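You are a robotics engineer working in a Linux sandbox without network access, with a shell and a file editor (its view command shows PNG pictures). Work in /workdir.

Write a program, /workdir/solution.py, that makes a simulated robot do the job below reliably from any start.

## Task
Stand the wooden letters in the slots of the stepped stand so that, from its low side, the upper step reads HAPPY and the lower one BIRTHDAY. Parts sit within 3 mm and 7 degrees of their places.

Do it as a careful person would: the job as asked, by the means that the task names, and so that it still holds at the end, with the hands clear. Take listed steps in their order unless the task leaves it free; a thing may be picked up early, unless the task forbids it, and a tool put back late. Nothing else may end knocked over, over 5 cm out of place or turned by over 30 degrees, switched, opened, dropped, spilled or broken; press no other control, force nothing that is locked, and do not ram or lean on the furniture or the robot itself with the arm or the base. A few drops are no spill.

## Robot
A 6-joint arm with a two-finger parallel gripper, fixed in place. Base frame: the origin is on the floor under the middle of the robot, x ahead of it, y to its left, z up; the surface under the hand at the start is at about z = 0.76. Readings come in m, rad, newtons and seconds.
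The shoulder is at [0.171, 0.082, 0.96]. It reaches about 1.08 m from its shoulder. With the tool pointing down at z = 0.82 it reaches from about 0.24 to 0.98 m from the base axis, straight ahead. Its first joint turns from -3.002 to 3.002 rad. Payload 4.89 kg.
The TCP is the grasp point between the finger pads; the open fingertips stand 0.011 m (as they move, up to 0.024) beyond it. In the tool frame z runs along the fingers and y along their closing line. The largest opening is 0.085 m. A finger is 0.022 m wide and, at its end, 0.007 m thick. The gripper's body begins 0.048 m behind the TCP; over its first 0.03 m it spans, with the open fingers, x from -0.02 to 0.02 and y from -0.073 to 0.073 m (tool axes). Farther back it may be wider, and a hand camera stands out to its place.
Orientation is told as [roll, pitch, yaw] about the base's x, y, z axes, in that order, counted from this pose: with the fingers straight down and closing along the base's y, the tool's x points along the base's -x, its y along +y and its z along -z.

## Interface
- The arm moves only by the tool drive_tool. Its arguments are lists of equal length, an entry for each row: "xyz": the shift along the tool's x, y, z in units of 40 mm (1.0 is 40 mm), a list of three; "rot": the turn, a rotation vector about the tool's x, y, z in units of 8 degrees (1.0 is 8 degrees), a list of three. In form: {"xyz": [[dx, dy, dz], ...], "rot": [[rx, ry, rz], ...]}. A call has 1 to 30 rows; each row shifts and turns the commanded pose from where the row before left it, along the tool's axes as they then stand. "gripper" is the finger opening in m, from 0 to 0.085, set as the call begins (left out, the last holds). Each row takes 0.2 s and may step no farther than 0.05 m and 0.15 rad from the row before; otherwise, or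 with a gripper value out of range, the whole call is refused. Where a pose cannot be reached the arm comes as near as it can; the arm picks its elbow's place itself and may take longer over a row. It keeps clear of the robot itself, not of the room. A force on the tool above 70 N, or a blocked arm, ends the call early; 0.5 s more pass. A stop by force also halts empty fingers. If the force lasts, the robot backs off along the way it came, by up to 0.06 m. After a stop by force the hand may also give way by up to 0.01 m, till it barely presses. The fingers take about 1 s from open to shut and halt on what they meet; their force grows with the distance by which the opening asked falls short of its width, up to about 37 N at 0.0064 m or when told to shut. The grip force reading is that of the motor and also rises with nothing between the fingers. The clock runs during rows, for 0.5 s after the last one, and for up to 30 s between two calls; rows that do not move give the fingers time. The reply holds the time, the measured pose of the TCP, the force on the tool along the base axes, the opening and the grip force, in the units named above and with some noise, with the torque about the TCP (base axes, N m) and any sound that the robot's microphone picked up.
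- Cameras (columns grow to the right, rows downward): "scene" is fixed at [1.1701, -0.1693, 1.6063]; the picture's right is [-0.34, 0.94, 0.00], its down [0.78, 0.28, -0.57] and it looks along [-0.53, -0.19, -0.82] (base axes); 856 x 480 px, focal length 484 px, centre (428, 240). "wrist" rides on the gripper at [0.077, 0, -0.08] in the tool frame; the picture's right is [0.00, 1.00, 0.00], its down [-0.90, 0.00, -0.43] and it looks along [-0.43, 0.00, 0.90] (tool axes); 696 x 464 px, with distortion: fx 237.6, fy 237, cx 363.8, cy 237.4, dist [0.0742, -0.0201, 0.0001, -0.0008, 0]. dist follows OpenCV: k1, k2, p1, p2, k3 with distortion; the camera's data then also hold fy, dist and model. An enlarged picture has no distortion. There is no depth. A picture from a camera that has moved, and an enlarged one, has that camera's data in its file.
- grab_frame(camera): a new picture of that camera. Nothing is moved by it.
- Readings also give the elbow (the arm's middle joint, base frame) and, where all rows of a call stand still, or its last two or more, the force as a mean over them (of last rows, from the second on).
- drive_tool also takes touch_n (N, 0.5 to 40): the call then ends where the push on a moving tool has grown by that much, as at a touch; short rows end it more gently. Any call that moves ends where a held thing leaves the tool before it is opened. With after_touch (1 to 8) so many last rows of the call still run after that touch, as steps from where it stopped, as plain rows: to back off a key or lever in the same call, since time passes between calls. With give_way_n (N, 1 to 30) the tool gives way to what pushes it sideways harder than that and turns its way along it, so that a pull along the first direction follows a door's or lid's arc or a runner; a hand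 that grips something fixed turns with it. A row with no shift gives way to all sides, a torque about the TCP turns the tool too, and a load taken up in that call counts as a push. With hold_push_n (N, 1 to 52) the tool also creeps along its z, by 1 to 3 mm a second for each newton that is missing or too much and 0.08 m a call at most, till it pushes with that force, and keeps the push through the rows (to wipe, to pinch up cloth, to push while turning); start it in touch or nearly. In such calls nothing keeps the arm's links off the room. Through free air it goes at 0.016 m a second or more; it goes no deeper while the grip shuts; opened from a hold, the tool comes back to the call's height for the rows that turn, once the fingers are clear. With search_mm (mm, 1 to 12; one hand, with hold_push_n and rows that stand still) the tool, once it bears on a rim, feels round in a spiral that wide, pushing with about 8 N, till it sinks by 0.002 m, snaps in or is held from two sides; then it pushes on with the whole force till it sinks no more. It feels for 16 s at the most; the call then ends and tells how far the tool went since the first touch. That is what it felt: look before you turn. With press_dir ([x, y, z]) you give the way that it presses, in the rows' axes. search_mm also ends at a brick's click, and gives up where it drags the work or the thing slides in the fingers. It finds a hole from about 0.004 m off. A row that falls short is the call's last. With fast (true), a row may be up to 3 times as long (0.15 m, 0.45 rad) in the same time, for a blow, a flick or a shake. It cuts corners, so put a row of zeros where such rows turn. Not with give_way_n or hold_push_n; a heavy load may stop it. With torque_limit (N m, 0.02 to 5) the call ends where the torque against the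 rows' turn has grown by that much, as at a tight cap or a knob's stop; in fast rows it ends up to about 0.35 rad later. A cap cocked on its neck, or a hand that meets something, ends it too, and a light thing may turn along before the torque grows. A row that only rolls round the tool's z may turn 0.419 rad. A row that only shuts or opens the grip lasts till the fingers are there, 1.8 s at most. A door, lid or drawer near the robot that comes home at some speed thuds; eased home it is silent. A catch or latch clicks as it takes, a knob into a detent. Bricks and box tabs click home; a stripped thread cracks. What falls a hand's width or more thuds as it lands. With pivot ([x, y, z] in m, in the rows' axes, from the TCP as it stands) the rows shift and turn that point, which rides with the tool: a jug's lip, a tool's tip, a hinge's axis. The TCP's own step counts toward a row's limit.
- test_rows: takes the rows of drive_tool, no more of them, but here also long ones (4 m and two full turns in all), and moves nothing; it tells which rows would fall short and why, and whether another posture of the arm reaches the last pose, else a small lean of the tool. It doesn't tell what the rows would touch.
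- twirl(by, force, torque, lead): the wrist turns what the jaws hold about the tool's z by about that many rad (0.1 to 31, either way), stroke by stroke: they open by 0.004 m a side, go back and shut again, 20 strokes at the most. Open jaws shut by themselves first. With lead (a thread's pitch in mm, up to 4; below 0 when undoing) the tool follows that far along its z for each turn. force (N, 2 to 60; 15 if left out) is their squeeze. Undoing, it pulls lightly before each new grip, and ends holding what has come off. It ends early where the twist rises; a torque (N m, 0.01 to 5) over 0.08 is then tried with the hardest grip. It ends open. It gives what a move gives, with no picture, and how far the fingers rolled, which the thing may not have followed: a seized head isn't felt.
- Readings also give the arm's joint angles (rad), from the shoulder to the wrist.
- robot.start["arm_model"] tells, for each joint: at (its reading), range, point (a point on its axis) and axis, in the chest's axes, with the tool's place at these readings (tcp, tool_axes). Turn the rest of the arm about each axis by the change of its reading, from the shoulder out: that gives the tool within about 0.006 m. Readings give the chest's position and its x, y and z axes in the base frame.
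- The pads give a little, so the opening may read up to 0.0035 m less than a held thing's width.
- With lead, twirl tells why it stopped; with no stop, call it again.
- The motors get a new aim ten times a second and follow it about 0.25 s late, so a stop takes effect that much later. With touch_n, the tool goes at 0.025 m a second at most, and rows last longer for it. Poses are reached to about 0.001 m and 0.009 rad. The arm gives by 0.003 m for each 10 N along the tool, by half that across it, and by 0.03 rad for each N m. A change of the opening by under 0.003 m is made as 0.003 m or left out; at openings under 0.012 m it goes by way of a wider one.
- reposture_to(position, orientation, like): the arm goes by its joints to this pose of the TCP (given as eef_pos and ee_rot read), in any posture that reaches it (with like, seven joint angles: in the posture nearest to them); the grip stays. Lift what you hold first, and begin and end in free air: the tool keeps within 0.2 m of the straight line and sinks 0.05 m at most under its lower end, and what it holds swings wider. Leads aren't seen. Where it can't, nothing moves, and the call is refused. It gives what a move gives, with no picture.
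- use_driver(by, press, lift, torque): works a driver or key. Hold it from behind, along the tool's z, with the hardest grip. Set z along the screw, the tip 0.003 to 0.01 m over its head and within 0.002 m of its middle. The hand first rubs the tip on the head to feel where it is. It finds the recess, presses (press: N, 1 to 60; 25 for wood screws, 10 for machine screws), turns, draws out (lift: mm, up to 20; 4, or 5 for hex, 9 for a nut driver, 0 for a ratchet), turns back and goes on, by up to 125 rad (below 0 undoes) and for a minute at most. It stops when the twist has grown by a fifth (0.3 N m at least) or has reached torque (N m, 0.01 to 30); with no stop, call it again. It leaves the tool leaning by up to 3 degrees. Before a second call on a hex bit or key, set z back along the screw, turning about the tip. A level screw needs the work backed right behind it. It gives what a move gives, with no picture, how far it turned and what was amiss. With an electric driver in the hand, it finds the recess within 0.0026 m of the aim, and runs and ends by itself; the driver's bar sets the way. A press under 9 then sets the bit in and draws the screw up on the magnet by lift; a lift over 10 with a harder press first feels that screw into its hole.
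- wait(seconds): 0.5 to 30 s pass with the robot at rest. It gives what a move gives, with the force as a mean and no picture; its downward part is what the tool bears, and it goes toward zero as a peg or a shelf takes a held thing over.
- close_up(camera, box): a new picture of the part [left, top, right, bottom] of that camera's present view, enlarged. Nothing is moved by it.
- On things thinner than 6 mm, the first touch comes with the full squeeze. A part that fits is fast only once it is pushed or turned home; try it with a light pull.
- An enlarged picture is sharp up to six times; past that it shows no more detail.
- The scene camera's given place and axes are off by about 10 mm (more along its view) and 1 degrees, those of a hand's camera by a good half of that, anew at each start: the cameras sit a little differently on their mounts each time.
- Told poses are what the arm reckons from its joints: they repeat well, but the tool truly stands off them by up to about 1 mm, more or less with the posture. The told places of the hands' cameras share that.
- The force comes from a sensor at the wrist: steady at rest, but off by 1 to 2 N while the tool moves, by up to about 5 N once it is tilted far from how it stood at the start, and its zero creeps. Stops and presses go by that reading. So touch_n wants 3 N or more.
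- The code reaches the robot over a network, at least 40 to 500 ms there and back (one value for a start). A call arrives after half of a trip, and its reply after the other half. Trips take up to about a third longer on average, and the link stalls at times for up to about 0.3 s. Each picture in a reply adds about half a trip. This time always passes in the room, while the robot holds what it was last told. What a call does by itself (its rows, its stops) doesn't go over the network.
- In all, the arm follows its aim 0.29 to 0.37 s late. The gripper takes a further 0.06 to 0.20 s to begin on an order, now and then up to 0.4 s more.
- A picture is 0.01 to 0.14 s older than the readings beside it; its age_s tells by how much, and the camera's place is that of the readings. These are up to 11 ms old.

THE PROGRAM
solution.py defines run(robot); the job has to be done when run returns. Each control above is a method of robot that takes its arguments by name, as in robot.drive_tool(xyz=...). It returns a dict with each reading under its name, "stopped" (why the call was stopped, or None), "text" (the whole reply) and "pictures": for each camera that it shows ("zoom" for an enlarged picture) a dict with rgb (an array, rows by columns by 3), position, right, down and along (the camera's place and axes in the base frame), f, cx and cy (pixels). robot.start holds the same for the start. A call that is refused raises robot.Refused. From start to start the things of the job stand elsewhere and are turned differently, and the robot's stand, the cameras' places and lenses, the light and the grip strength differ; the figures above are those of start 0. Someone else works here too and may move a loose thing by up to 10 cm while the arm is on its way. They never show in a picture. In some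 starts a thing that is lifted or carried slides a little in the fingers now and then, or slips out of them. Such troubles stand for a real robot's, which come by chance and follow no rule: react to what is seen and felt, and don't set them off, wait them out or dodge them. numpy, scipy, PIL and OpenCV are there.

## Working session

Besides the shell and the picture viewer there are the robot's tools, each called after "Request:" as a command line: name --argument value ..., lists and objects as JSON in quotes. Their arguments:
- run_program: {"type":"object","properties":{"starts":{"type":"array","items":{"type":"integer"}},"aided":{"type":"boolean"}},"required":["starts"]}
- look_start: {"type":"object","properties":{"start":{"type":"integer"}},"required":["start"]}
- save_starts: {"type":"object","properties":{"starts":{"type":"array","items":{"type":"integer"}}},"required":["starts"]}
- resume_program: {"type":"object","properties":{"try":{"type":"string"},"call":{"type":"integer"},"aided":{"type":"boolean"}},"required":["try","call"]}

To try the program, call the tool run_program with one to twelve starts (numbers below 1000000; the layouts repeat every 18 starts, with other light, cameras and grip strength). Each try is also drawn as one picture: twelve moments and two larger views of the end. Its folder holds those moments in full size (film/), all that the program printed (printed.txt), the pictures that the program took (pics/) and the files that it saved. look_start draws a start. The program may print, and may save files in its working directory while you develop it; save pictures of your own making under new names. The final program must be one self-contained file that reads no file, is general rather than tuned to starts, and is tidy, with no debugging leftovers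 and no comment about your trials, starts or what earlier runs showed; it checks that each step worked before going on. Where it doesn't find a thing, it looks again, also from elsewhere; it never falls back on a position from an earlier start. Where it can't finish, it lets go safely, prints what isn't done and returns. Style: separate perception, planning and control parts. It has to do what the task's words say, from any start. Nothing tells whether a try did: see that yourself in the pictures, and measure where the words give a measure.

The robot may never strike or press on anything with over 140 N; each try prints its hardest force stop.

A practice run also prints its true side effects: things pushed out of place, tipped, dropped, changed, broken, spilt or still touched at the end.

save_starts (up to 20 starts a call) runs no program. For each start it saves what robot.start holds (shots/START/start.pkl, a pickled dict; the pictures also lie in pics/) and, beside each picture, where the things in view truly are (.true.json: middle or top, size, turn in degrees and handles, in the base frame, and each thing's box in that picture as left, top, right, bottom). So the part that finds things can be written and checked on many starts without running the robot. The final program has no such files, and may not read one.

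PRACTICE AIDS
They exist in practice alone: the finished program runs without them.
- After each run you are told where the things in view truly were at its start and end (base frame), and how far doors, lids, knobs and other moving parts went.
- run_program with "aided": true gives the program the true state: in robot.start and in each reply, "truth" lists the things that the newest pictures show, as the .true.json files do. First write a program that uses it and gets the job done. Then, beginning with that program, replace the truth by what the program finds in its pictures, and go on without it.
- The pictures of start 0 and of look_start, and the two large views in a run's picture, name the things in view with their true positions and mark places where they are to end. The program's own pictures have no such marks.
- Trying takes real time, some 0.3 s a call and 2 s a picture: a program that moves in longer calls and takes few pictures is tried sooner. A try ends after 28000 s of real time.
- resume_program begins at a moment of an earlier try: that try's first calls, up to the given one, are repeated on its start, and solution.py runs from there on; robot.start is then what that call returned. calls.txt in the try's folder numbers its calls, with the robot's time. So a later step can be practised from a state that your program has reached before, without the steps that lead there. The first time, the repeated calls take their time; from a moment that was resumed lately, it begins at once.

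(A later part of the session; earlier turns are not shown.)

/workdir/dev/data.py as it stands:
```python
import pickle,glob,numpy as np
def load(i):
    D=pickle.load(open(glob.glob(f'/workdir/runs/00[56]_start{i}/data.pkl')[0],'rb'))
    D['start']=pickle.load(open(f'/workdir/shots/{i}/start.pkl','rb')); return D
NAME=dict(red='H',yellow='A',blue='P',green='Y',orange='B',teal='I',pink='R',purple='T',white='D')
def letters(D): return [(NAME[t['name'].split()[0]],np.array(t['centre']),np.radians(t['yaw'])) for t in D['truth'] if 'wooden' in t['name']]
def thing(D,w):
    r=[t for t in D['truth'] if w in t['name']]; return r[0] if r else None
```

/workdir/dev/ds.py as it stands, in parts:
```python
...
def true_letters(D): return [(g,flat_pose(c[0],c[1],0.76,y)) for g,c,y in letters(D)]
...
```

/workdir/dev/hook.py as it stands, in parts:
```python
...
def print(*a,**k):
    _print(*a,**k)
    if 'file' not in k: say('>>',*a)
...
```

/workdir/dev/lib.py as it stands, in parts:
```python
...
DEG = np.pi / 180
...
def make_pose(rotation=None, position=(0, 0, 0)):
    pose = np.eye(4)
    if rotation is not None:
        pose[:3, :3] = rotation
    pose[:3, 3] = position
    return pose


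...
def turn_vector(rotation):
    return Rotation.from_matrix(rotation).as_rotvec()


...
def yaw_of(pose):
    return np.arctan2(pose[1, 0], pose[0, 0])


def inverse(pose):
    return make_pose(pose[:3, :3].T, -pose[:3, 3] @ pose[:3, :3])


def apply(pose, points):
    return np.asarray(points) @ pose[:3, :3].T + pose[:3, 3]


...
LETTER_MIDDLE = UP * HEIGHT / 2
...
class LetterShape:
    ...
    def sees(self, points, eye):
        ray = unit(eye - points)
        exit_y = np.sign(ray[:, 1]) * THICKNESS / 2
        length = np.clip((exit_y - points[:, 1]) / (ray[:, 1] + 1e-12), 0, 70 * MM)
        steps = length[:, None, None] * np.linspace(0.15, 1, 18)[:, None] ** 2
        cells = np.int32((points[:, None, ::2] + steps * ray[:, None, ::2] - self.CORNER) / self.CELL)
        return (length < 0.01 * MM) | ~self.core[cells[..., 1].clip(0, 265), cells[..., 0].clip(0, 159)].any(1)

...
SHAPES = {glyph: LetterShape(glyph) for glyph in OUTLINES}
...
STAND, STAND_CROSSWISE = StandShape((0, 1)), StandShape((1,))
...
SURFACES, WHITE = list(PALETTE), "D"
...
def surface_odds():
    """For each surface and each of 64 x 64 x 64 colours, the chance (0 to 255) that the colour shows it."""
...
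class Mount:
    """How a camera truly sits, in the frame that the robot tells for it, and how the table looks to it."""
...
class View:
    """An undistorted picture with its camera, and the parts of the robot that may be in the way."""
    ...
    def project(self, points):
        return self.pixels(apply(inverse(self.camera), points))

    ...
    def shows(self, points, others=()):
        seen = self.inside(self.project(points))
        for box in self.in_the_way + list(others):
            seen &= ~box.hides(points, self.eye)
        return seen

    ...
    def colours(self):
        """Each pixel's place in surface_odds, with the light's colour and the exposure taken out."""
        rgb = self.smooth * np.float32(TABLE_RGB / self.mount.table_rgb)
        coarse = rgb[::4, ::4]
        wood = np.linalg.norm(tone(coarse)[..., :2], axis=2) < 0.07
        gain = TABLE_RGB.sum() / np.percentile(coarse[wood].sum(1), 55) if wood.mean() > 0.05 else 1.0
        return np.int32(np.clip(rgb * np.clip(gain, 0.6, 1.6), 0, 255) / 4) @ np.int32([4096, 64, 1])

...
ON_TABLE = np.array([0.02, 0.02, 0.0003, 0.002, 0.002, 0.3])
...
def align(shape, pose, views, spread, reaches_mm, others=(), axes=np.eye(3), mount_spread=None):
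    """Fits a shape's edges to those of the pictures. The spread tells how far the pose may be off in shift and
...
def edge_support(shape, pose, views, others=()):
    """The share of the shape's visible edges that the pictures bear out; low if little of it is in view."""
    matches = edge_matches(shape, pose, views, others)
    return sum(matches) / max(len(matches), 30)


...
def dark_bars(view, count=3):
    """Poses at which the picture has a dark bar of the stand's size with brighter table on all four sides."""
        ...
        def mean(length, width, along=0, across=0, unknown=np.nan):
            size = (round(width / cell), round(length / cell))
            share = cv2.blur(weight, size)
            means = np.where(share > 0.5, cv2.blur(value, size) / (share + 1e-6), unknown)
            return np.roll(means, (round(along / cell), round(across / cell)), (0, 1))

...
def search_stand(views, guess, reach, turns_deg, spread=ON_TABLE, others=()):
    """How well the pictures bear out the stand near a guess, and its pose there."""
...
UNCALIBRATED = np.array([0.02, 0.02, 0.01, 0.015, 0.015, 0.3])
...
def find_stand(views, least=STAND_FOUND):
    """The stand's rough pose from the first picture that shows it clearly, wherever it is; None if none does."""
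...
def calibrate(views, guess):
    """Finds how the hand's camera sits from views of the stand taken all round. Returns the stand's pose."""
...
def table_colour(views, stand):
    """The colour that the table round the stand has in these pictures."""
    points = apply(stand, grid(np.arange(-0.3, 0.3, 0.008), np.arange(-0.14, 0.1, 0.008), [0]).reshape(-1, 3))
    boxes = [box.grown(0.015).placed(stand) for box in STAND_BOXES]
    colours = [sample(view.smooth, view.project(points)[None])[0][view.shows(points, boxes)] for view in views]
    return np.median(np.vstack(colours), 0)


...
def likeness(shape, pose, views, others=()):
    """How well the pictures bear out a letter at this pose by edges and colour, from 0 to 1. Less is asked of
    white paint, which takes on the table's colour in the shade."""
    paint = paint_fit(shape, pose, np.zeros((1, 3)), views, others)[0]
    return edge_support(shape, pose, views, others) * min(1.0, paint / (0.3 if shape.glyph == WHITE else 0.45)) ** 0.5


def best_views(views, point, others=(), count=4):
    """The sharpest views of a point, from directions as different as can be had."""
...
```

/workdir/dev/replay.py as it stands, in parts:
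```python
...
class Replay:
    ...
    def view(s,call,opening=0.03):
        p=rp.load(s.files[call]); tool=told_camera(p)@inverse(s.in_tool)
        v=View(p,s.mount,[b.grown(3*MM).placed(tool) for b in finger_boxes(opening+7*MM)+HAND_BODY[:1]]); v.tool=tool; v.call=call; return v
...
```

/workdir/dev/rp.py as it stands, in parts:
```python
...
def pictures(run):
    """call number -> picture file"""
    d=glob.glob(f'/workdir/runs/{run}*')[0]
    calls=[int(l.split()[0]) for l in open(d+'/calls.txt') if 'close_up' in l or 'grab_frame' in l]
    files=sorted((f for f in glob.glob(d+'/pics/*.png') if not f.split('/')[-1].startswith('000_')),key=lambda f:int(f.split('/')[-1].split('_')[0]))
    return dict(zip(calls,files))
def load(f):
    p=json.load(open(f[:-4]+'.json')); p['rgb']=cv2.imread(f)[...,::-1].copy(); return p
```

Request:
run_program --starts '[115,120,121,122,124,118]'

```text
start 115: the program ran to its end; ended at 706 s after 296 calls; force stops 0; side effects: none; picture: runs/022_start115/film.png
truly, at the start (base frame, m): stepped letter stand middle [0.68, -0.213, 0.796], turned -141.0 degrees; red wooden letter middle [0.517, -0.42, 0.791], turned -99.0 degrees; yellow wooden letter middle [0.654, -0.1, 0.791], turned -121.0 degrees; blue wooden letter middle [0.471, -0.471, 0.791], turned 2.0 degrees; blue wooden letter middle [0.388, -0.391, 0.791], turned -48.0 degrees; green wooden letter middle [1.009, 0.002, 0.791], turned 156.0 degrees; orange wooden letter middle [0.513, -0.211, 0.791], turned 51.0 degrees; teal wooden letter middle [0.736, -0.012, 0.791], turned -48.0 degrees; pink wooden letter middle [0.403, -0.21, 0.791], turned 87.0 degrees; purple wooden letter middle [0.283, -0.401, 0.791], turned -72.0 degrees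; red wooden letter middle [0.903, 0.223, 0.791], turned 46.0 degrees; white wooden letter middle [0.578, -0.102, 0.791], turned 113.0 degrees; yellow wooden letter middle [0.911, 0.036, 0.791], turned 123.0 degrees; green wooden letter middle [0.679, 0.006, 0.791], turned 17.0 degrees; glass cake dome middle [0.7, -0.53, 0.862], turned -45.0 degrees
truly, at the end (base frame, m): stepped letter stand middle [0.68, -0.213, 0.796], turned -141.0 degrees; red wooden letter middle [0.765, -0.178, 0.851], turned -141.0 degrees; yellow wooden letter middle [0.579, -0.264, 0.808], turned -141.0 degrees; blue wooden letter middle [0.697, -0.234, 0.851], turned -141.0 degrees; blue wooden letter middle [0.663, -0.261, 0.851], turned -141.0 degrees; green wooden letter middle [0.629, -0.289, 0.851], turned -141.0 degrees; orange wooden letter middle [0.785, -0.097, 0.808], turned -141.0 degrees; teal wooden letter middle [0.751, -0.125, 0.808], turned -141.0 degrees; pink wooden letter middle [0.717, -0.153, 0.808], turned -141.0 degrees; purple wooden letter middle [0.682, -0.18, 0.808], turned 39.0 degrees; red wooden letter middle [0.649, -0.208, 0.808], turned 39.0 degrees; white wooden letter middle [0.615, -0.236, 0.808], turned -141.0 degrees; yellow wooden letter middle [0.731, -0.205, 0.851], turned 39.0 degrees; green wooden letter middle [0.546, -0.291, 0.808], turned 39.0 degrees; side plate middle [0.919, -0.297, 0.789], turned -70.0 degrees; side plate middle [0.92, -0.297, 0.782], turned -43.0 degrees
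The stand reads HAPPY BIRTHDAY.

start 120: the program ran to its end; ended at 636 s after 277 calls; force stops 0; side effects: none; picture: runs/022_start120/film.png
truly, at the start (base frame, m): stepped letter stand middle [0.737, -0.242, 0.796], turned -136.0 degrees; red wooden letter middle [0.5, -0.225, 0.791], turned 41.0 degrees; yellow wooden letter middle [0.841, -0.028, 0.791], turned 148.0 degrees; blue wooden letter middle [0.532, -0.289, 0.791], turned 0.0 degrees; blue wooden letter middle [0.62, -0.147, 0.791], turned -76.0 degrees; green wooden letter middle [0.777, -0.066, 0.791], turned -94.0 degrees; orange wooden letter middle [0.481, -0.475, 0.791], turned 115.0 degrees; teal wooden letter middle [0.986, -0.1, 0.791], turned -78.0 degrees; pink wooden letter middle [0.575, -0.235, 0.791], turned 82.0 degrees; purple wooden letter middle [0.457, -0.298, 0.791], turned -61.0 degrees; red wooden letter middle [0.679, -0.076, 0.791], turned -53.0 degrees; white wooden letter middle [0.415, -0.337, 0.791], turned 14.0 degrees; yellow wooden letter middle [1.035, 0.06, 0.791], turned -6.0 degrees; green wooden letter middle [0.726, -0.029, 0.791], turned 58.0 degrees; blue washing bowl middle [0.325, -0.651, 0.801], turned -45.0 degrees
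truly, at the end (base frame, m): stepped letter stand middle [0.737, -0.242, 0.796], turned -136.0 degrees; red wooden letter middle [0.705, -0.24, 0.808], turned 44.0 degrees; yellow wooden letter middle [0.64, -0.301, 0.808], turned 44.0 degrees; blue wooden letter middle [0.723, -0.291, 0.851], turned -136.0 degrees; blue wooden letter middle [0.754, -0.261, 0.851], turned -136.0 degrees; green wooden letter middle [0.61, -0.332, 0.808], turned -136.0 degrees; orange wooden letter middle [0.832, -0.118, 0.808], turned -136.0 degrees; teal wooden letter middle [0.8, -0.149, 0.808], turned -136.0 degrees; pink wooden letter middle [0.768, -0.178, 0.808], turned -136.0 degrees; purple wooden letter middle [0.736, -0.209, 0.808], turned 44.0 degrees; red wooden letter middle [0.819, -0.2, 0.851], turned -136.0 degrees; white wooden letter middle [0.673, -0.27, 0.808], turned -136.0 degrees; yellow wooden letter middle [0.786, -0.23, 0.851], turned 44.0 degrees; green wooden letter middle [0.691, -0.322, 0.851], turned 44.0 degrees; side plate middle [0.954, -0.332, 0.789], turned -70.0 degrees; side plate middle [0.955, -0.332, 0.782], turned -43.0 degrees
The stand reads HAPPY BIRTHDAY.

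start 121: the program ran to its end; ended at 592 s after 281 calls; force stops 0; side effects: none; picture: runs/022_start121/film.png
truly, at the start (base frame, m): stepped letter stand middle [0.809, -0.231, 0.796], turned -132.0 degrees; red wooden letter middle [0.677, -0.216, 0.791], turned 133.0 degrees; yellow wooden letter middle [0.985, -0.056, 0.791], turned 115.0 degrees; blue wooden letter middle [0.539, -0.329, 0.791], turned -151.0 degrees; blue wooden letter middle [0.566, -0.249, 0.791], turned -127.0 degrees; green wooden letter middle [0.816, -0.095, 0.791], turned 29.0 degrees; orange wooden letter middle [0.477, -0.534, 0.791], turned -16.0 degrees; teal wooden letter middle [0.819, 0.012, 0.791], turned 171.0 degrees; pink wooden letter middle [0.63, -0.478, 0.791], turned 158.0 degrees; purple wooden letter middle [0.771, -0.131, 0.791], turned 136.0 degrees; red wooden letter middle [1.062, -0.122, 0.791], turned -176.0 degrees; white wooden letter middle [0.637, -0.408, 0.791], turned 33.0 degrees; yellow wooden letter middle [1.016, 0.08, 0.791], turned -131.0 degrees; green wooden letter middle [0.614, -0.207, 0.791], turned 26.0 degrees; blue washing bowl middle [0.361, -0.686, 0.801], turned -45.0 degrees
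truly, at the end (base frame, m): stepped letter stand middle [0.809, -0.231, 0.796], turned -132.0 degrees; red wooden letter middle [0.776, -0.231, 0.808], turned 47.0 degrees; yellow wooden letter middle [0.717, -0.296, 0.808], turned 48.0 degrees; blue wooden letter middle [0.829, -0.248, 0.851], turned -132.0 degrees; blue wooden letter middle [0.799, -0.28, 0.851], turned -132.0 degrees; green wooden letter middle [0.769, -0.313, 0.851], turned 48.0 degrees; orange wooden letter middle [0.895, -0.101, 0.808], turned -132.0 degrees; teal wooden letter middle [0.866, -0.133, 0.808], turned -132.0 degrees; pink wooden letter middle [0.836, -0.166, 0.808], turned -132.0 degrees; purple wooden letter middle [0.806, -0.198, 0.808], turned 47.0 degrees; red wooden letter middle [0.888, -0.183, 0.851], turned -133.0 degrees; white wooden letter middle [0.747, -0.263, 0.808], turned -133.0 degrees; yellow wooden letter middle [0.859, -0.216, 0.851], turned -132.0 degrees; green wooden letter middle [0.688, -0.328, 0.808], turned 48.0 degrees; side plate middle [0.99, -0.367, 0.789], turned -70.0 degrees; side plate middle [0.99, -0.367, 0.782], turned -43.0 degrees
The stand reads HAPPY BIRTHDAY.

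start 122: the program ran to its end; ended at 757 s after 323 calls; force stops 0; side effects: none; picture: runs/022_start122/film.png
truly, at the start (base frame, m): stepped letter stand middle [0.747, -0.304, 0.796], turned -137.0 degrees; red wooden letter middle [0.464, -0.644, 0.791], turned 104.0 degrees; yellow wooden letter middle [0.922, 0.028, 0.791], turned -139.0 degrees; blue wooden letter middle [0.615, -0.203, 0.791], turned -132.0 degrees; blue wooden letter middle [0.373, -0.415, 0.791], turned -97.0 degrees; green wooden letter middle [1.002, -0.125, 0.791], turned 174.0 degrees; orange wooden letter middle [0.488, -0.366, 0.791], turned -97.0 degrees; teal wooden letter middle [0.953, -0.218, 0.791], turned -50.0 degrees; pink wooden letter middle [0.359, -0.527, 0.791], turned -73.0 degrees; purple wooden letter middle [0.422, -0.501, 0.791], turned 134.0 degrees; red wooden letter middle [0.73, -0.054, 0.791], turned 91.0 degrees; white wooden letter middle [0.542, -0.51, 0.791], turned -164.0 degrees; yellow wooden letter middle [1.063, -0.116, 0.791], turned -42.0 degrees; green wooden letter middle [0.599, -0.258, 0.791], turned -46.0 degrees
truly, at the end (base frame, m): stepped letter stand middle [0.747, -0.304, 0.796], turned -137.0 degrees; red wooden letter middle [0.829, -0.263, 0.851], turned -137.0 degrees; yellow wooden letter middle [0.65, -0.362, 0.808], turned -137.0 degrees; blue wooden letter middle [0.733, -0.353, 0.851], turned -137.0 degrees; blue wooden letter middle [0.765, -0.323, 0.851], turned -137.0 degrees; green wooden letter middle [0.618, -0.392, 0.808], turned -137.0 degrees; orange wooden letter middle [0.844, -0.181, 0.808], turned -137.0 degrees; teal wooden letter middle [0.812, -0.211, 0.808], turned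 -137.0 degrees; pink wooden letter middle [0.78, -0.241, 0.808], turned -137.0 degrees; purple wooden letter middle [0.747, -0.272, 0.808], turned -137.0 degrees; red wooden letter middle [0.715, -0.302, 0.808], turned 43.0 degrees; white wooden letter middle [0.683, -0.332, 0.808], turned -137.0 degrees; yellow wooden letter middle [0.798, -0.293, 0.851], turned -137.0 degrees; green wooden letter middle [0.701, -0.383, 0.851], turned -137.0 degrees; side plate middle [0.919, -0.438, 0.789], turned -70.0 degrees; side plate middle [0.92, -0.438, 0.782], turned -43.0 degrees
The stand reads HAPPY BIRTHDAY.

start 124: the program ran to its end; ended at 1025 s after 443 calls; force stops 0; side effects: none; picture: runs/022_start124/film.png
truly, at the start (base frame, m): stepped letter stand middle [0.85, -0.285, 0.796], turned 46.0 degrees; red wooden letter middle [0.623, -0.462, 0.791], turned -66.0 degrees; yellow wooden letter middle [0.736, -0.163, 0.791], turned 62.0 degrees; blue wooden letter middle [0.419, -0.512, 0.791], turned -85.0 degrees; blue wooden letter middle [0.649, -0.332, 0.791], turned 179.0 degrees; green wooden letter middle [0.776, -0.244, 0.791], turned 81.0 degrees; orange wooden letter middle [0.604, -0.531, 0.791], turned 62.0 degrees; teal wooden letter middle [0.939, -0.056, 0.791], turned -103.0 degrees; pink wooden letter middle [0.704, -0.216, 0.791], turned 93.0 degrees; purple wooden letter middle [0.599, -0.373, 0.791], turned 145.0 degrees; red wooden letter middle [0.84, 0.01, 0.791], turned 53.0 degrees; white wooden letter middle [0.689, -0.281, 0.791], turned 2.0 degrees; yellow wooden letter middle [1.055, -0.055, 0.791], turned 65.0 degrees; green wooden letter middle [0.814, -0.159, 0.791], turned 114.0 degrees
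truly, at the end (base frame, m): stepped letter stand middle [0.85, -0.286, 0.796], turned 46.0 degrees; red wooden letter middle [0.883, -0.287, 0.808], turned 46.0 degrees; yellow wooden letter middle [0.736, -0.163, 0.791], turned 62.0 degrees; blue wooden letter middle [0.862, -0.236, 0.851], turned 46.0 degrees; blue wooden letter middle [0.661, -0.297, 0.776], turned 158.0 degrees; green wooden letter middle [0.974, -0.192, 0.808], turned -134.0 degrees; orange wooden letter middle [0.761, -0.414, 0.808], turned 46.0 degrees; teal wooden letter middle [0.939, -0.056, 0.791], turned -103.0 degrees; pink wooden letter middle [0.708, -0.205, 0.791], turned 90.0 degrees; purple wooden letter middle [0.852, -0.319, 0.808], turned -134.0 degrees; red wooden letter middle [0.84, 0.01, 0.791], turned 53.0 degrees; white wooden letter middle [0.69, -0.252, 0.767], turned -6.0 degrees; yellow wooden letter middle [1.055, -0.055, 0.791], turned 65.0 degrees; green wooden letter middle [0.814, -0.159, 0.791], turned 114.0 degrees; side plate middle [1.025, -0.403, 0.789], turned -70.0 degrees; side plate middle [1.026, -0.403, 0.782], turned -43.0 degrees
Setback: the arm stopped in row 6: the held thing left the tool.
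Setback: the H has slipped out of the fingers.
Setback: the fingers met something on the way to the T.
Setback: the fingers did not close on the H as planned.
Not done: the I on the lower step.
Not done: the R on the lower step.
Not done: the D on the lower step.
Not done: the A on the lower step.
Not done: the H on the upper step.
Not done: the A on the upper step.
Not done: the P on the upper step.
Not done: the Y on the upper step.

start 118: the program ran to its end; ended at 807 s after 364 calls; force stops 0; side effects: none; picture: runs/022_start118/film.png
truly, at the start (base frame, m): stepped letter stand middle [0.672, -0.375, 0.796], turned -135.0 degrees; red wooden letter middle [0.499, -0.329, 0.791], turned 51.0 degrees; yellow wooden letter middle [0.803, -0.093, 0.791], turned -26.0 degrees; blue wooden letter middle [0.502, -0.57, 0.791], turned 72.0 degrees; blue wooden letter middle [0.56, -0.344, 0.791], turned 135.0 degrees; green wooden letter middle [0.818, -0.184, 0.791], turned 23.0 degrees; orange wooden letter middle [0.395, -0.497, 0.791], turned 52.0 degrees; teal wooden letter middle [0.684, -0.175, 0.791], turned -55.0 degrees; pink wooden letter middle [0.537, -0.278, 0.791], turned -110.0 degrees; purple wooden letter middle [0.326, -0.546, 0.791], turned 74.0 degrees; red wooden letter middle [1.022, -0.065, 0.791], turned -74.0 degrees; white wooden letter middle [0.434, -0.537, 0.791], turned -25.0 degrees; yellow wooden letter middle [0.747, -0.145, 0.791], turned 56.0 degrees; green wooden letter middle [0.657, -0.237, 0.791], turned -5.0 degrees; glass cake dome middle [0.665, -0.707, 0.862], turned -45.0 degrees
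truly, at the end (base frame, m): stepped letter stand middle [0.672, -0.375, 0.796], turned -135.0 degrees; red wooden letter middle [0.64, -0.374, 0.808], turned 45.0 degrees; yellow wooden letter middle [0.722, -0.362, 0.851], turned -135.0 degrees; blue wooden letter middle [0.66, -0.425, 0.851], turned -135.0 degrees; blue wooden letter middle [0.691, -0.394, 0.851], turned -135.0 degrees; green wooden letter middle [0.546, -0.467, 0.808], turned 45.0 degrees; orange wooden letter middle [0.764, -0.25, 0.808], turned -135.0 degrees; teal wooden letter middle [0.733, -0.281, 0.808], turned -135.0 degrees; pink wooden letter middle [0.701, -0.312, 0.808], turned -135.0 degrees; purple wooden letter middle [0.671, -0.343, 0.808], turned 45.0 degrees; red wooden letter middle [0.752, -0.332, 0.851], turned -135.0 degrees; white wooden letter middle [0.609, -0.406, 0.808], turned -135.0 degrees; yellow wooden letter middle [0.578, -0.437, 0.808], turned 45.0 degrees; green wooden letter middle [0.628, -0.456, 0.851], turned 45.0 degrees; side plate middle [0.884, -0.474, 0.789], turned -70.0 degrees; side plate middle [0.884, -0.474, 0.782], turned -43.0 degrees
Setback: the arm stopped in row 7: the held thing left the tool.
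Setback: the B has slipped out of the fingers.
Setback: the P has slipped out of the fingers.
Setback: the P has slipped out of the fingers.
Setback: there is no room to take the H.
The stand reads HAPPY BIRTHDAY.
```

View /workdir/runs/022_start124/film.png

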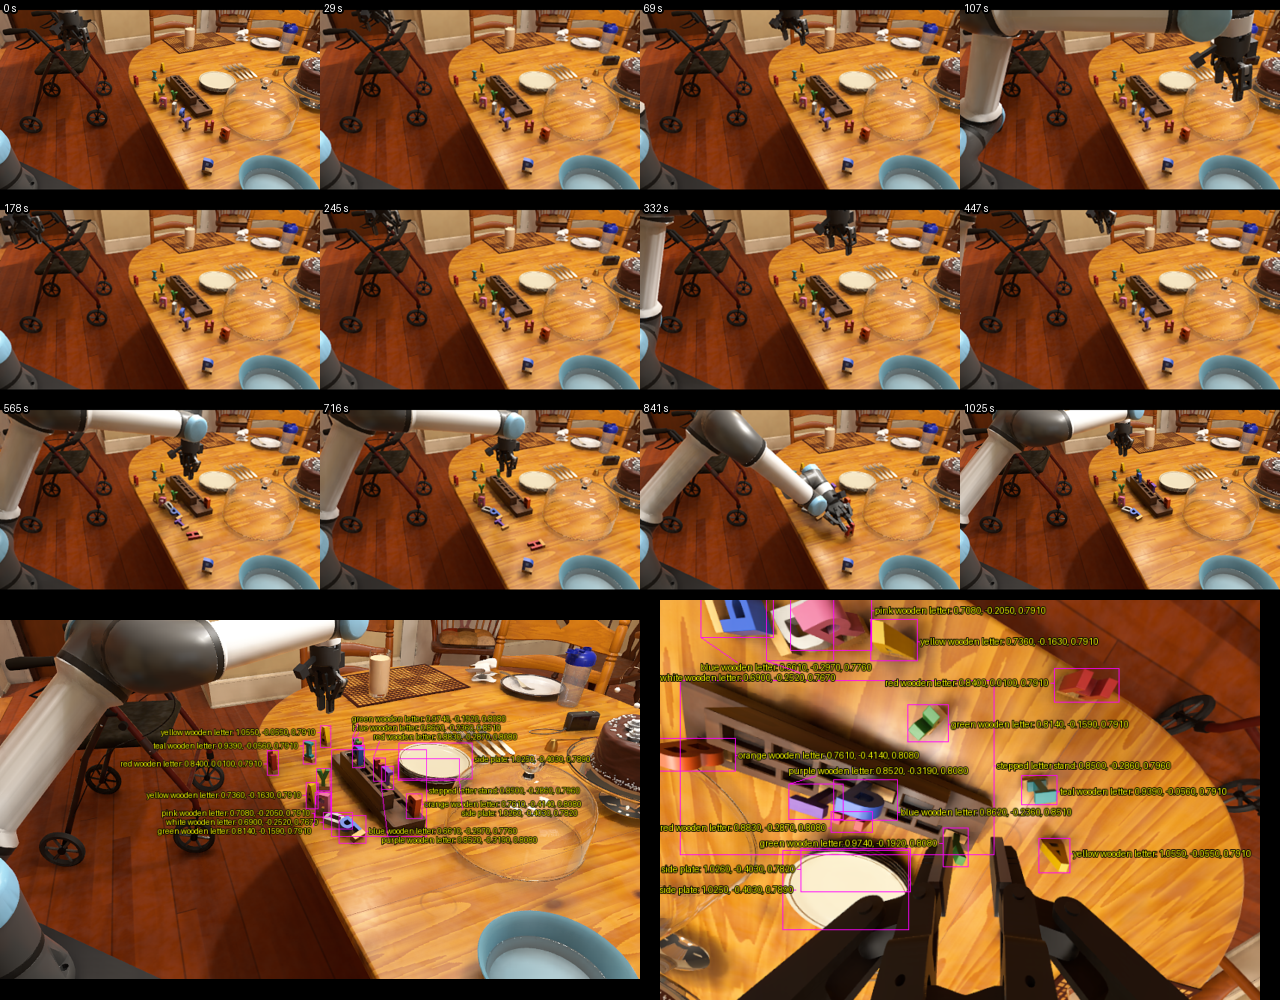

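```bash
cd /workdir/runs/022_start124; ls; cat printed.txt; ls film; awk '{print $1":"$2":"substr($4,1,1)}' calls.txt | tr '\n' ' '; cat ../../dev/rp.py ../../dev/mont.py
```

```text
calls.txt
film
film.png
pics
printed.txt
solution.py
Setback: the arm stopped in row 6: the held thing left the tool.
Setback: the H has slipped out of the fingers.
Setback: the fingers met something on the way to the T.
Setback: the fingers did not close on the H as planned.
Not done: the I on the lower step.
Not done: the R on the lower step.
Not done: the D on the lower step.
Not done: the A on the lower step.
Not done: the H on the upper step.
Not done: the A on the upper step.
Not done: the P on the upper step.
Not done: the Y on the upper step.
00_0s.png
01_29s.png
02_69s.png
03_107s.png
04_178s.png
05_245s.png
06_332s.png
07_447s.png
08_565s.png
09_716s.png
10_841s.png
11_1025s.png
1:5.6:d 2:5.7:c 3:5.9:c 4:6.1:c 5:9.4:d 6:9.5:c 7:9.7:c 8:9.9:c 9:13.2:d 10:13.3:c 11:13.6:c 12:13.8:c 13:17.1:d 14:17.2:c 15:17.4:c 16:17.6:c 17:20.7:d 18:20.8:c 19:21.1:c 20:21.3:c 21:24.6:d 22:24.7:c 23:24.9:c 24:25.1:c 25:28.6:d 26:28.7:c 27:28.9:c 28:29.1:c 29:32.4:d 30:32.6:c 31:32.8:c 32:33.0:c 33:53.6:d 34:53.7:c 35:53.9:c 36:54.1:c 37:57.4:d 38:57.6:c 39:57.8:c 40:58.0:c 41:61.2:d 42:61.4:c 43:61.6:c 44:61.8:c 45:65.1:d 46:65.2:c 47:65.4:c 48:65.6:c 49:68.7:d 50:68.8:c 51:69.1:c 52:69.3:c 53:72.5:d 54:72.7:c 55:72.9:c 56:73.1:c 57:76.6:d 58:76.7:c 59:76.9:c 60:77.1:c 61:80.4:d 62:80.5:c 63:80.8:c 64:81.0:c 65:91.4:d 66:91.5:c 67:91.8:c 68:91.9:c 69:95.4:d 70:95.5:c 71:95.8:c 72:96.0:c 73:99.4:d 74:99.5:c 75:99.8:c 76:100.0:c 77:103.5:d 78:103.6:c 79:103.8:c 80:104.0:c 81:107.1:d 82:107.2:c 83:107.4:c 84:107.6:c 85:111.1:d 86:111.2:c 87:111.4:c 88:111.6:c 89:115.3:d 90:115.4:c 91:115.7:c 92:115.9:c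 93:119.5:d 94:119.7:c 95:119.9:c 96:120.1:c 97:124.6:d 98:124.7:c 99:128.2:d 100:128.3:c 101:135.2:d 102:137.4:d 103:137.6:c 104:141.2:d 105:141.4:c 106:178.2:d 107:180.2:d 108:180.4:c 109:180.6:c 110:180.8:c 111:184.7:d 112:184.8:c 113:185.0:c 114:185.2:c 115:189.1:d 116:189.2:c 117:189.5:c 118:189.7:c 119:193.6:d 120:193.7:c 121:193.9:c 122:194.1:c 123:197.8:d 124:197.9:c 125:198.2:c 126:198.4:c 127:202.5:d 128:202.6:c 129:202.8:c 130:203.0:c 131:207.1:d 132:207.2:c 133:207.4:c 134:207.7:c 135:211.8:d 136:211.9:c 137:212.1:c 138:212.3:c 139:245.3:d 140:245.5:c 141:245.7:c 142:245.9:c 143:250.2:d 144:250.3:c 145:250.5:c 146:250.7:c 147:254.8:d 148:255.0:c 149:255.2:c 150:255.4:c 151:259.5:d 152:259.6:c 153:259.8:c 154:260.0:c 155:263.7:d 156:263.8:c 157:264.1:c 158:264.3:c 159:268.6:d 160:268.7:c 161:268.9:c 162:269.1:c 163:273.4:d 164:273.5:c 165:273.7:c 166:273.9:c 167:278.2:d 168:278.4:c 169:278.6:c 170:278.8:c 171:314.1:d 172:314.2:c 173:314.4:c 174:314.6:c 175:318.5:d 176:318.6:c 177:318.8:c 178:319.1:c 179:323.2:d 180:323.3:c 181:323.5:c 182:323.7:c 183:327.8:d 184:327.9:c 185:328.1:c 186:328.4:c 187:332.1:d 188:332.2:c 189:332.4:c 190:332.6:c 191:336.7:d 192:336.9:c 193:337.1:c 194:337.4:c 195:341.5:d 196:341.6:c 197:341.8:c 198:342.0:c 199:346.1:d 200:346.2:c 201:346.5:c 202:346.7:c 203:381.5:d 204:381.7:c 205:381.9:c 206:382.1:c 207:386.2:d 208:386.3:c 209:386.5:c 210:386.7:c 211:390.8:d 212:391.0:c 213:391.2:c 214:391.4:c 215:395.5:d 216:395.6:c 217:395.8:c 218:396.0:c 219:399.7:d 220:399.8:c 221:400.0:c 222:400.2:c 223:404.6:d 224:404.7:c 225:404.9:c 226:405.1:c 227:409.4:d 228:409.5:c 229:409.7:c 230:409.9:c 231:414.0:d 232:414.1:c 233:414.4:c 234:414.6:c 235:446.8:d 236:452.3:d 237:452.4:c 238:454.0:d 239:457.6:d 240:459.4:d 241:459.6:c 242:463.9:d 243:464.0:c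 244:464.4:c 245:471.1:d 246:472.3:d 247:474.3:d 248:474.4:c 249:477.7:d 250:479.1:d 251:481.2:d 252:483.4:d 253:483.6:c 254:489.9:d 255:494.3:d 256:494.4:c 257:496.1:d 258:499.7:d 259:501.7:d 260:501.8:c 261:503.7:d 262:505.1:d 263:507.1:d 264:508.9:d 265:514.5:d 266:514.7:c 267:514.9:c 268:520.0:d 269:520.1:c 270:520.3:c 271:526.6:d 272:526.7:c 273:527.0:c 274:533.3:d 275:533.4:c 276:533.6:c 277:565.3:d 278:569.5:d 279:569.6:c 280:571.3:d 281:574.9:d 282:576.9:d 283:577.0:c 284:583.9:d 285:584.0:c 286:584.5:c 287:589.4:d 288:591.5:d 289:591.7:c 290:595.0:d 291:596.2:d 292:598.2:d 293:600.4:d 294:600.5:c 295:604.2:d 296:611.0:d 297:612.2:d 298:612.4:c 299:614.0:d 300:615.9:d 301:618.5:d 302:625.4:d 303:627.0:d 304:627.1:c 305:627.3:c 306:632.4:d 307:632.5:c 308:632.8:c 309:637.9:d 310:638.0:c 311:638.2:c 312:643.3:d 313:643.4:c 314:643.6:c 315:675.1:d 316:679.3:d 317:679.5:c 318:681.1:d 319:684.7:d 320:686.7:d 321:688.9:d 322:691.9:d 323:697.6:d 324:697.7:c 325:697.9:c 326:703.0:d 327:703.2:c 328:703.4:c 329:709.6:d 330:709.8:c 331:710.0:c 332:716.3:d 333:716.4:c 334:716.6:c 335:748.1:d 336:752.9:d 337:753.0:c 338:754.7:d 339:758.3:d 340:760.1:d 341:760.3:c 342:765.7:d 343:765.8:c 344:771.4:d 345:774.0:d 346:775.6:d 347:777.8:d 348:777.9:c 349:780.2:d 350:785.6:d 351:785.8:c 352:787.4:d 353:791.0:d 354:793.0:d 355:793.1:c 356:798.9:d 357:799.0:c 358:799.6:c 359:803.7:d 360:805.8:d 361:805.9:c 362:809.1:d 363:810.3:d 364:812.4:d 365:814.5:d 366:814.7:c 367:817.3:d 368:822.3:d 369:822.4:c 370:824.1:d 371:827.8:d 372:829.6:d 373:829.9:c 374:836.4:d 375:836.5:c 376:841.0:d 377:843.6:d 378:845.2:d 379:847.4:d 380:847.5:c 381:849.6:d 382:855.1:d 383:855.2:c 384:856.9:d 385:860.5:d 386:862.5:d 387:862.6:c 388:867.7:d 389:867.9:c 390:868.3:c 391:872.6:d 392:874.7:d 393:874.8:c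 394:878.1:d 395:879.3:d 396:881.5:d 397:883.7:d 398:883.9:c 399:888.6:d 400:888.7:c 401:888.9:c 402:892.8:d 403:892.9:c 404:893.1:c 405:900.0:d 406:901.4:d 407:901.6:c 408:901.8:c 409:905.7:d 410:905.8:c 411:906.0:c 412:937.6:d 413:943.3:d 414:943.4:c 415:945.0:d 416:948.6:d 417:950.6:d 418:950.8:c 419:957.0:d 420:957.1:c 421:957.5:c 422:960.9:d 423:963.0:d 424:963.2:c 425:966.6:d 426:967.8:d 427:970.0:d 428:972.2:d 429:972.4:c 430:976.1:d 431:976.3:c 432:976.5:c 433:980.4:d 434:980.5:c 435:980.7:c 436:987.6:d 437:989.0:d 438:989.1:c 439:989.4:c 440:993.3:d 441:993.4:c 442:993.6:c 443:1025.0:d import glob,re,json,cv2,numpy as np
def pictures(run):
    """call number -> picture file"""
    d=glob.glob(f'/workdir/runs/{run}*')[0]
    calls=[int(l.split()[0]) for l in open(d+'/calls.txt') if 'close_up' in l or 'grab_frame' in l]
    files=sorted((f for f in glob.glob(d+'/pics/*.png') if not f.split('/')[-1].startswith('000_')),key=lambda f:int(f.split('/')[-1].split('_')[0]))
    return dict(zip(calls,files))
def load(f):
    p=json.load(open(f[:-4]+'.json')); p['rgb']=cv2.imread(f)[...,::-1].copy(); return p
import sys,cv2,numpy as np,glob
sys.path.append('/workdir/dev'); from rp import *
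P=pictures(sys.argv[1]); ids=sys.argv[2].split(','); cols=int(sys.argv[3]) if len(sys.argv)>3 else 3
w=int(sys.argv[4]) if len(sys.argv)>4 else 464
ims=[]
for i in ids:
    im=cv2.imread(P[int(i)]); im=cv2.resize(im,(w,w*2//3),interpolation=cv2.INTER_AREA); cv2.putText(im,i,(4,18),0,0.6,(255,255,255),2); ims.append(im)
while len(ims)%cols: ims.append(ims[0]*0)
cv2.imwrite('view/m.png',np.vstack([np.hstack(ims[i:i+cols]) for i in range(0,len(ims),cols)]))
```

```bash
cd /workdir; python3 dev/mont.py 022_start124 10,11,12,78,79,80,86,87,88,98,100,103 3 464; cat runs/022_start124/pics/000_wrist.json; ls runs/022_start124/pics | head -5; cat runs/022_start124/pics/$(ls runs/022_start124/pics | sed -n 5p)
```

```text
{"position": [0.4737, 0.1068, 1.148], "right": [0.0024, 1.0, -0.0002], "down": [0.9031, -0.0021, 0.4295], "along": [0.4295, -0.0012, -0.9031], "f": 237.6, "cx": 363.8, "cy": 237.4, "fy": 237.0, "dist": [0.0742, -0.0201, 0.0001, -0.0008, 0], "model": "radial", "age_s": 0.025}000_scene.json
000_scene.png
000_wrist.json
000_wrist.png
003_zoom.json
{"position": [0.2389, 0.3144, 1.1886], "right": [-0.8672, 0.4979, 0.002], "down": [0.4492, 0.7809, 0.4341], "along": [0.2146, 0.3774, -0.9009], "f": 244.7, "cx": 362.5, "cy": 235.8, "age_s": 0.031}
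```

View /workdir/view/m.png

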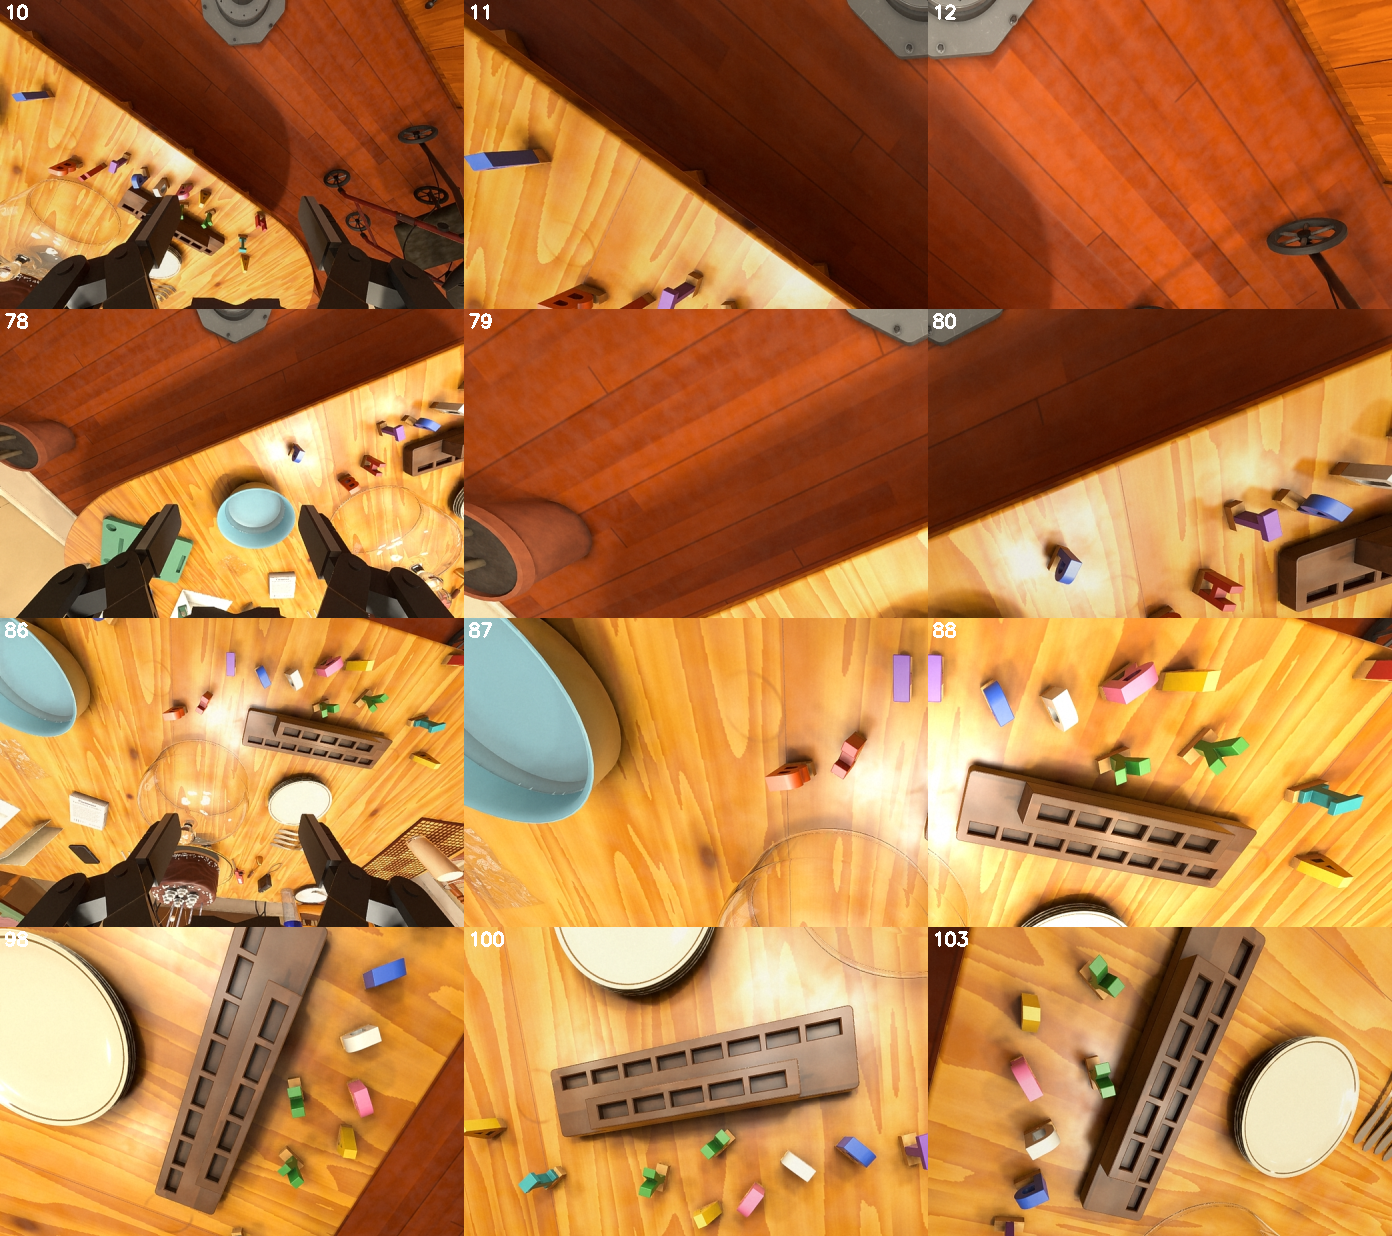

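```bash
cd /workdir/dev; export OMP_NUM_THREADS=1; cat > t22.py <<'E'
from replay import *
import ds
def bare(run):
    s=Replay.__new__(Replay); s.files=rp.pictures(run); s.dir=glob.glob(f'/workdir/runs/{run}')[0]
    s.times={int(l.split()[0]):float(l.split()[1]) for l in open(s.dir+'/calls.txt')}
    s.mount=Mount(); s.in_tool=make_pose(Rotation.from_matrix(np.column_stack([[0,1,0],[-.902,0,-.431],[-.431,0,.902]])).as_matrix(),(0.077,0,-0.08))
    return s
if __name__=='__main__':
    s=bare('022_start124'); L=ds.true_letters(ds.load(16))
    v=View(rp.load(s.dir+'/pics/000_scene.png'),Mount()); turns = [side + angle for side in (0, 180) for angle in np.arange(-7.5, 8, 1.5)]
    print([(round(float(sc),2),np.round(p[:2,3],2).tolist(),round(yaw_of(p)/DEG)) for sc,p in (search_stand([v], bar, 0.033, turns, UNCALIBRATED) for bar in dark_bars(v))],flush=True)
    for c in (2,6,10,14,18,22,26,30,34,38,42,46,50,54,58,62,66,70,74,78,82,86,90,94):
        v=s.view(c,0.085); print(c,np.round(v.tool[:2,3],2),[(round(float(sc),2),np.round(p[:2,3],2).tolist(),round(yaw_of(p)/DEG)) for sc,p in (search_stand([v], bar, 0.033, turns, UNCALIBRATED) for bar in dark_bars(v))],flush=True)
E
python3 t22.py > /tmp/a.txt 2>&1 &
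cat > t23.py <<'E'
from t22 import *
s=bare('022_start124'); L=ds.true_letters(ds.load(16))
V=[s.view(c,0.085) for c in s.files if 66<=c<=105]
guess=find_stand(V[:24:3][1:]+V[:1]); telling=[v for v in V if v.shows(apply(guess,STAND.points)).mean()>0.4]
stand=calibrate(telling,guess); print(np.round(stand[:3,3],4),yaw_of(stand)/DEG,np.round(s.mount.offset[:3,3],4),turn_vector(s.mount.offset[:3,:3])/DEG,[round(edge_support(STAND,stand,[v]),2) for v in telling])
s.mount.table_rgb=table_colour(telling,stand); print(s.mount.table_rgb)
pickle.dump((s.mount,stand),open('/tmp/m124.pkl','wb'))
for g,q in L:
    ch=best_views(V,apply(q,LETTER_MIDDLE)); sh=SHAPES[g]; q=align(sh,q,ch,ON_TABLE,(2.5,2,1.5,1,.7,.5))
    pts=[apply(q,sh.paint[sh.sees(sh.paint,apply(inverse(q),v.eye))]) for v in ch]
    px=[tuple(np.int32(v.project(p)+.5).clip(0,v.size-1).T[::-1]) for v,p in zip(ch,pts)]
    code=np.concatenate([v.colours[p] for v,p in zip(ch,px)]); raw=np.concatenate([v.smooth[p] for v,p in zip(ch,px)])
    odds={n:int(surface_odds()[k][code].mean()/2.55) for k,n in enumerate(SURFACES) if surface_odds()[k][code].mean()>12}
    rgb=np.stack([code//4096,code//64%64,code%64],1)*4+2; o=np.argsort(rgb.sum(1))
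    hexes=lambda a:' '.join(bytes(np.uint8(np.median(c,0))).hex() for c in np.array_split(a[o],4))
    print(g,round(likeness(sh,q,ch),2),round(edge_support(sh,q,ch),2),odds,hexes(rgb),'| raw',hexes(raw),flush=True)
E
python3 t23.py; wait; cat /tmp/a.txt
```

```text
[ 0.85   -0.2861  0.7574] 45.88423896170644 [ 0.0019 -0.0029 -0.0008] [-0.00398937 -0.40338112 -0.38985781] [np.float64(0.86), np.float64(0.91), np.float64(0.85), np.float64(0.82), np.float64(0.9), np.float64(0.88), np.float64(0.81), np.float64(0.81), np.float64(0.86), np.float64(0.85)]
[245.43803 175.6753   86.91002]
H 0.59 0.59 {'H': 48, 'B': 33, 'R': 8, 'table': 5} 5e1606 6a260a 9e4626 ba6652 | raw 7a2008 8a330c d06537 ed8d78
A 0.57 0.57 {'A': 63, 'table': 21} 723c06 9e5e0a aa6e0e ba8626 | raw 97580a bc7d0e ca8f14 eeb535
P 0.65 0.65 {'H': 6, 'P': 51, 'T': 7, 'D': 5, 'dark': 19} 36222a 5a3e3e 6a5e8a 6e6e9a | raw 402f39 70525a 8484c2 8b9de1
P 0.61 0.61 {'P': 64, 'T': 7, 'table': 7, 'dark': 14} 322632 564662 6e5e82 867e90 | raw 42374c 6b5f8a 9188be afaed6
Y 0.6 0.6 {'A': 7, 'Y': 77, 'table': 6} 20380e 463a12 564a1e 6e8646 | raw 264a13 555116 6b6529 89b35f
B 0.66 0.66 {'H': 26, 'B': 50, 'table': 15} 621e02 762206 8a360e be825c | raw 7d2904 9c3306 b34b13 fcb787
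I 0.63 0.63 {'Y': 17, 'I': 61, 'table': 8, 'dark': 8} 34321a 3e4224 426656 6a9a8a | raw 444426 505633 53907c 83d2c2
R 0.58 0.58 {'H': 28, 'B': 6, 'R': 50, 'table': 6} 7e3222 8a362e aa5242 be727a | raw a44735 b24d43 ce6d5c fea6bc
T 0.52 0.52 {'H': 9, 'B': 4, 'R': 22, 'T': 45, 'table': 9} 461e1a 5e2e3e a2625e b282a6 | raw 5a2a28 7c3f59 cb8d89 eab9fa
H 0.69 0.69 {'H': 59, 'B': 17, 'R': 5, 'table': 10} 5a1202 6a220e 96321a ba6e52 | raw 761704 8d2f13 c34824 ed9575
D 0.49 0.56 {'D': 23, 'table': 52, 'dark': 21} 6a4626 8a6646 aa8266 beaea2 | raw 8b603a b0865d d7b894 fcf3e0
A 0.61 0.63 {'A': 41, 'table': 18, 'dark': 8} 6e3602 7e3e02 b2761a c29a32 | raw 8b4803 a35803 dea024 fbd84b
Y 0.59 0.59 {'A': 6, 'Y': 80, 'table': 7} 262a06 3a4212 565620 769246 | raw 2c390a 4e5c1a 67722d 98c066
[(0.41, [0.8, -0.28], -128), (0.27, [0.83, 0.63], 61), (0.23, [0.82, 0.52], 76)]
2 [0.28 0.38] [(0.22, [0.88, 0.27], 179), (0.24, [0.49, 0.54], 129), (0.06, [0.58, 0.16], -164)]
6 [0.45 0.21] [(0.14, [0.65, 0.03], 76), (0.1, [0.53, 0.02], 116), (0.19, [0.71, 0.18], 104)]
10 [ 0.5  -0.03] [(0.14, [0.63, -0.09], -114), (0.11, [0.65, 0.04], -1), (0.08, [0.47, -0.15], -85)]
14 [ 0.42 -0.26] [(0.08, [0.42, -0.26], -106), (0.15, [0.54, -0.22], 52), (0.1, [0.58, -0.11], -179)]
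18 [ 0.64 -0.28] [(0.6, [0.85, -0.28], 48), (0.3, [0.88, -0.31], 106), (0.22, [0.67, -0.03], -135)]
22 [ 0.7  -0.01] [(0.46, [0.82, -0.25], -135), (0.26, [0.88, -0.25], -63), (0.09, [0.67, -0.06], -107)]
26 [0.64 0.27] [(0.17, [0.77, 0.08], 67), (0.11, [0.76, 0.15], 158), (0.27, [0.99, 0.27], -135)]
30 [0.47 0.49] [(0.33, [0.9, 0.76], 179), (0.26, [0.7, 0.77], -138), (0.23, [0.97, 0.38], -7)]
34 [0.22 0.41] [(0.29, [0.46, 0.56], 119), (0.3, [0.49, 0.52], 130), (0.07, [0.55, 0.2], 15)]
38 [0.41 0.26] [(0.13, [0.63, 0.06], 77), (0.15, [0.67, 0.12], 69), (0.11, [0.56, 0.07], 130)]
42 [0.5  0.03] [(0.18, [0.67, -0.05], 53), (0.14, [0.67, 0.07], -9), (0.14, [0.61, -0.08], -115)]
46 [ 0.45 -0.2 ] [(0.86, [0.85, -0.29], 45), (0.24, [0.73, 0.17], -153), (0.07, [0.46, -0.24], -108)]
50 [ 0.67 -0.19] [(0.54, [0.82, -0.25], -134), (0.31, [0.9, -0.25], -70), (0.23, [0.86, 0.17], -150)]
54 [0.69 0.08] [(0.5, [0.81, -0.25], -134), (0.26, [0.85, -0.28], 0), (0.26, [0.74, 0.01], -135)]
58 [0.59 0.35] [(0.12, [0.71, 0.17], -51), (0.29, [0.9, 0.7], -2), (0.1, [0.71, 0.21], 148)]
62 [0.4  0.54] [(0.27, [0.65, 0.79], -144), (0.29, [0.76, 0.63], 24), (0.24, [0.68, 0.6], -155)]
66 [0.54 0.25] [(0.14, [0.69, 0.07], -104), (0.09, [0.53, 0.03], -63), (0.22, [0.62, 0.51], 117)]
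70 [ 0.6  -0.04] [(0.41, [0.81, -0.24], -137), (0.11, [0.69, 0.03], 1), (0.08, [0.54, -0.15], -107)]
74 [ 0.5  -0.32] [(0.37, [0.79, -0.29], -128), (0.09, [0.49, -0.26], -126), (0.09, [0.52, -0.22], 32)]
78 [ 0.26 -0.5 ] [(0.16, [-0.07, -0.78], 26), (0.21, [0.47, -0.72], 138), (0.1, [0.1, -0.62], 62)]
82 [ 0.45 -0.63] [(0.17, [0.16, -1.03], -59), (0.2, [0.07, -1.04], -61), (0.17, [0.42, -0.76], 140)]
86 [ 0.68 -0.4 ] [(0.87, [0.85, -0.29], 46), (0.3, [0.84, -0.36], 133), (0.29, [0.92, -0.31], 82)]
90 [ 0.79 -0.09] [(0.92, [0.85, -0.28], 46), (0.15, [0.8, 0.04], 72), (0.16, [0.85, 0.13], 67)]
94 [0.76 0.23] [(0.13, [0.84, 0.2], -94), (0.24, [0.89, 0.41], -161), (0.27, [0.99, 0.46], -153)]
```

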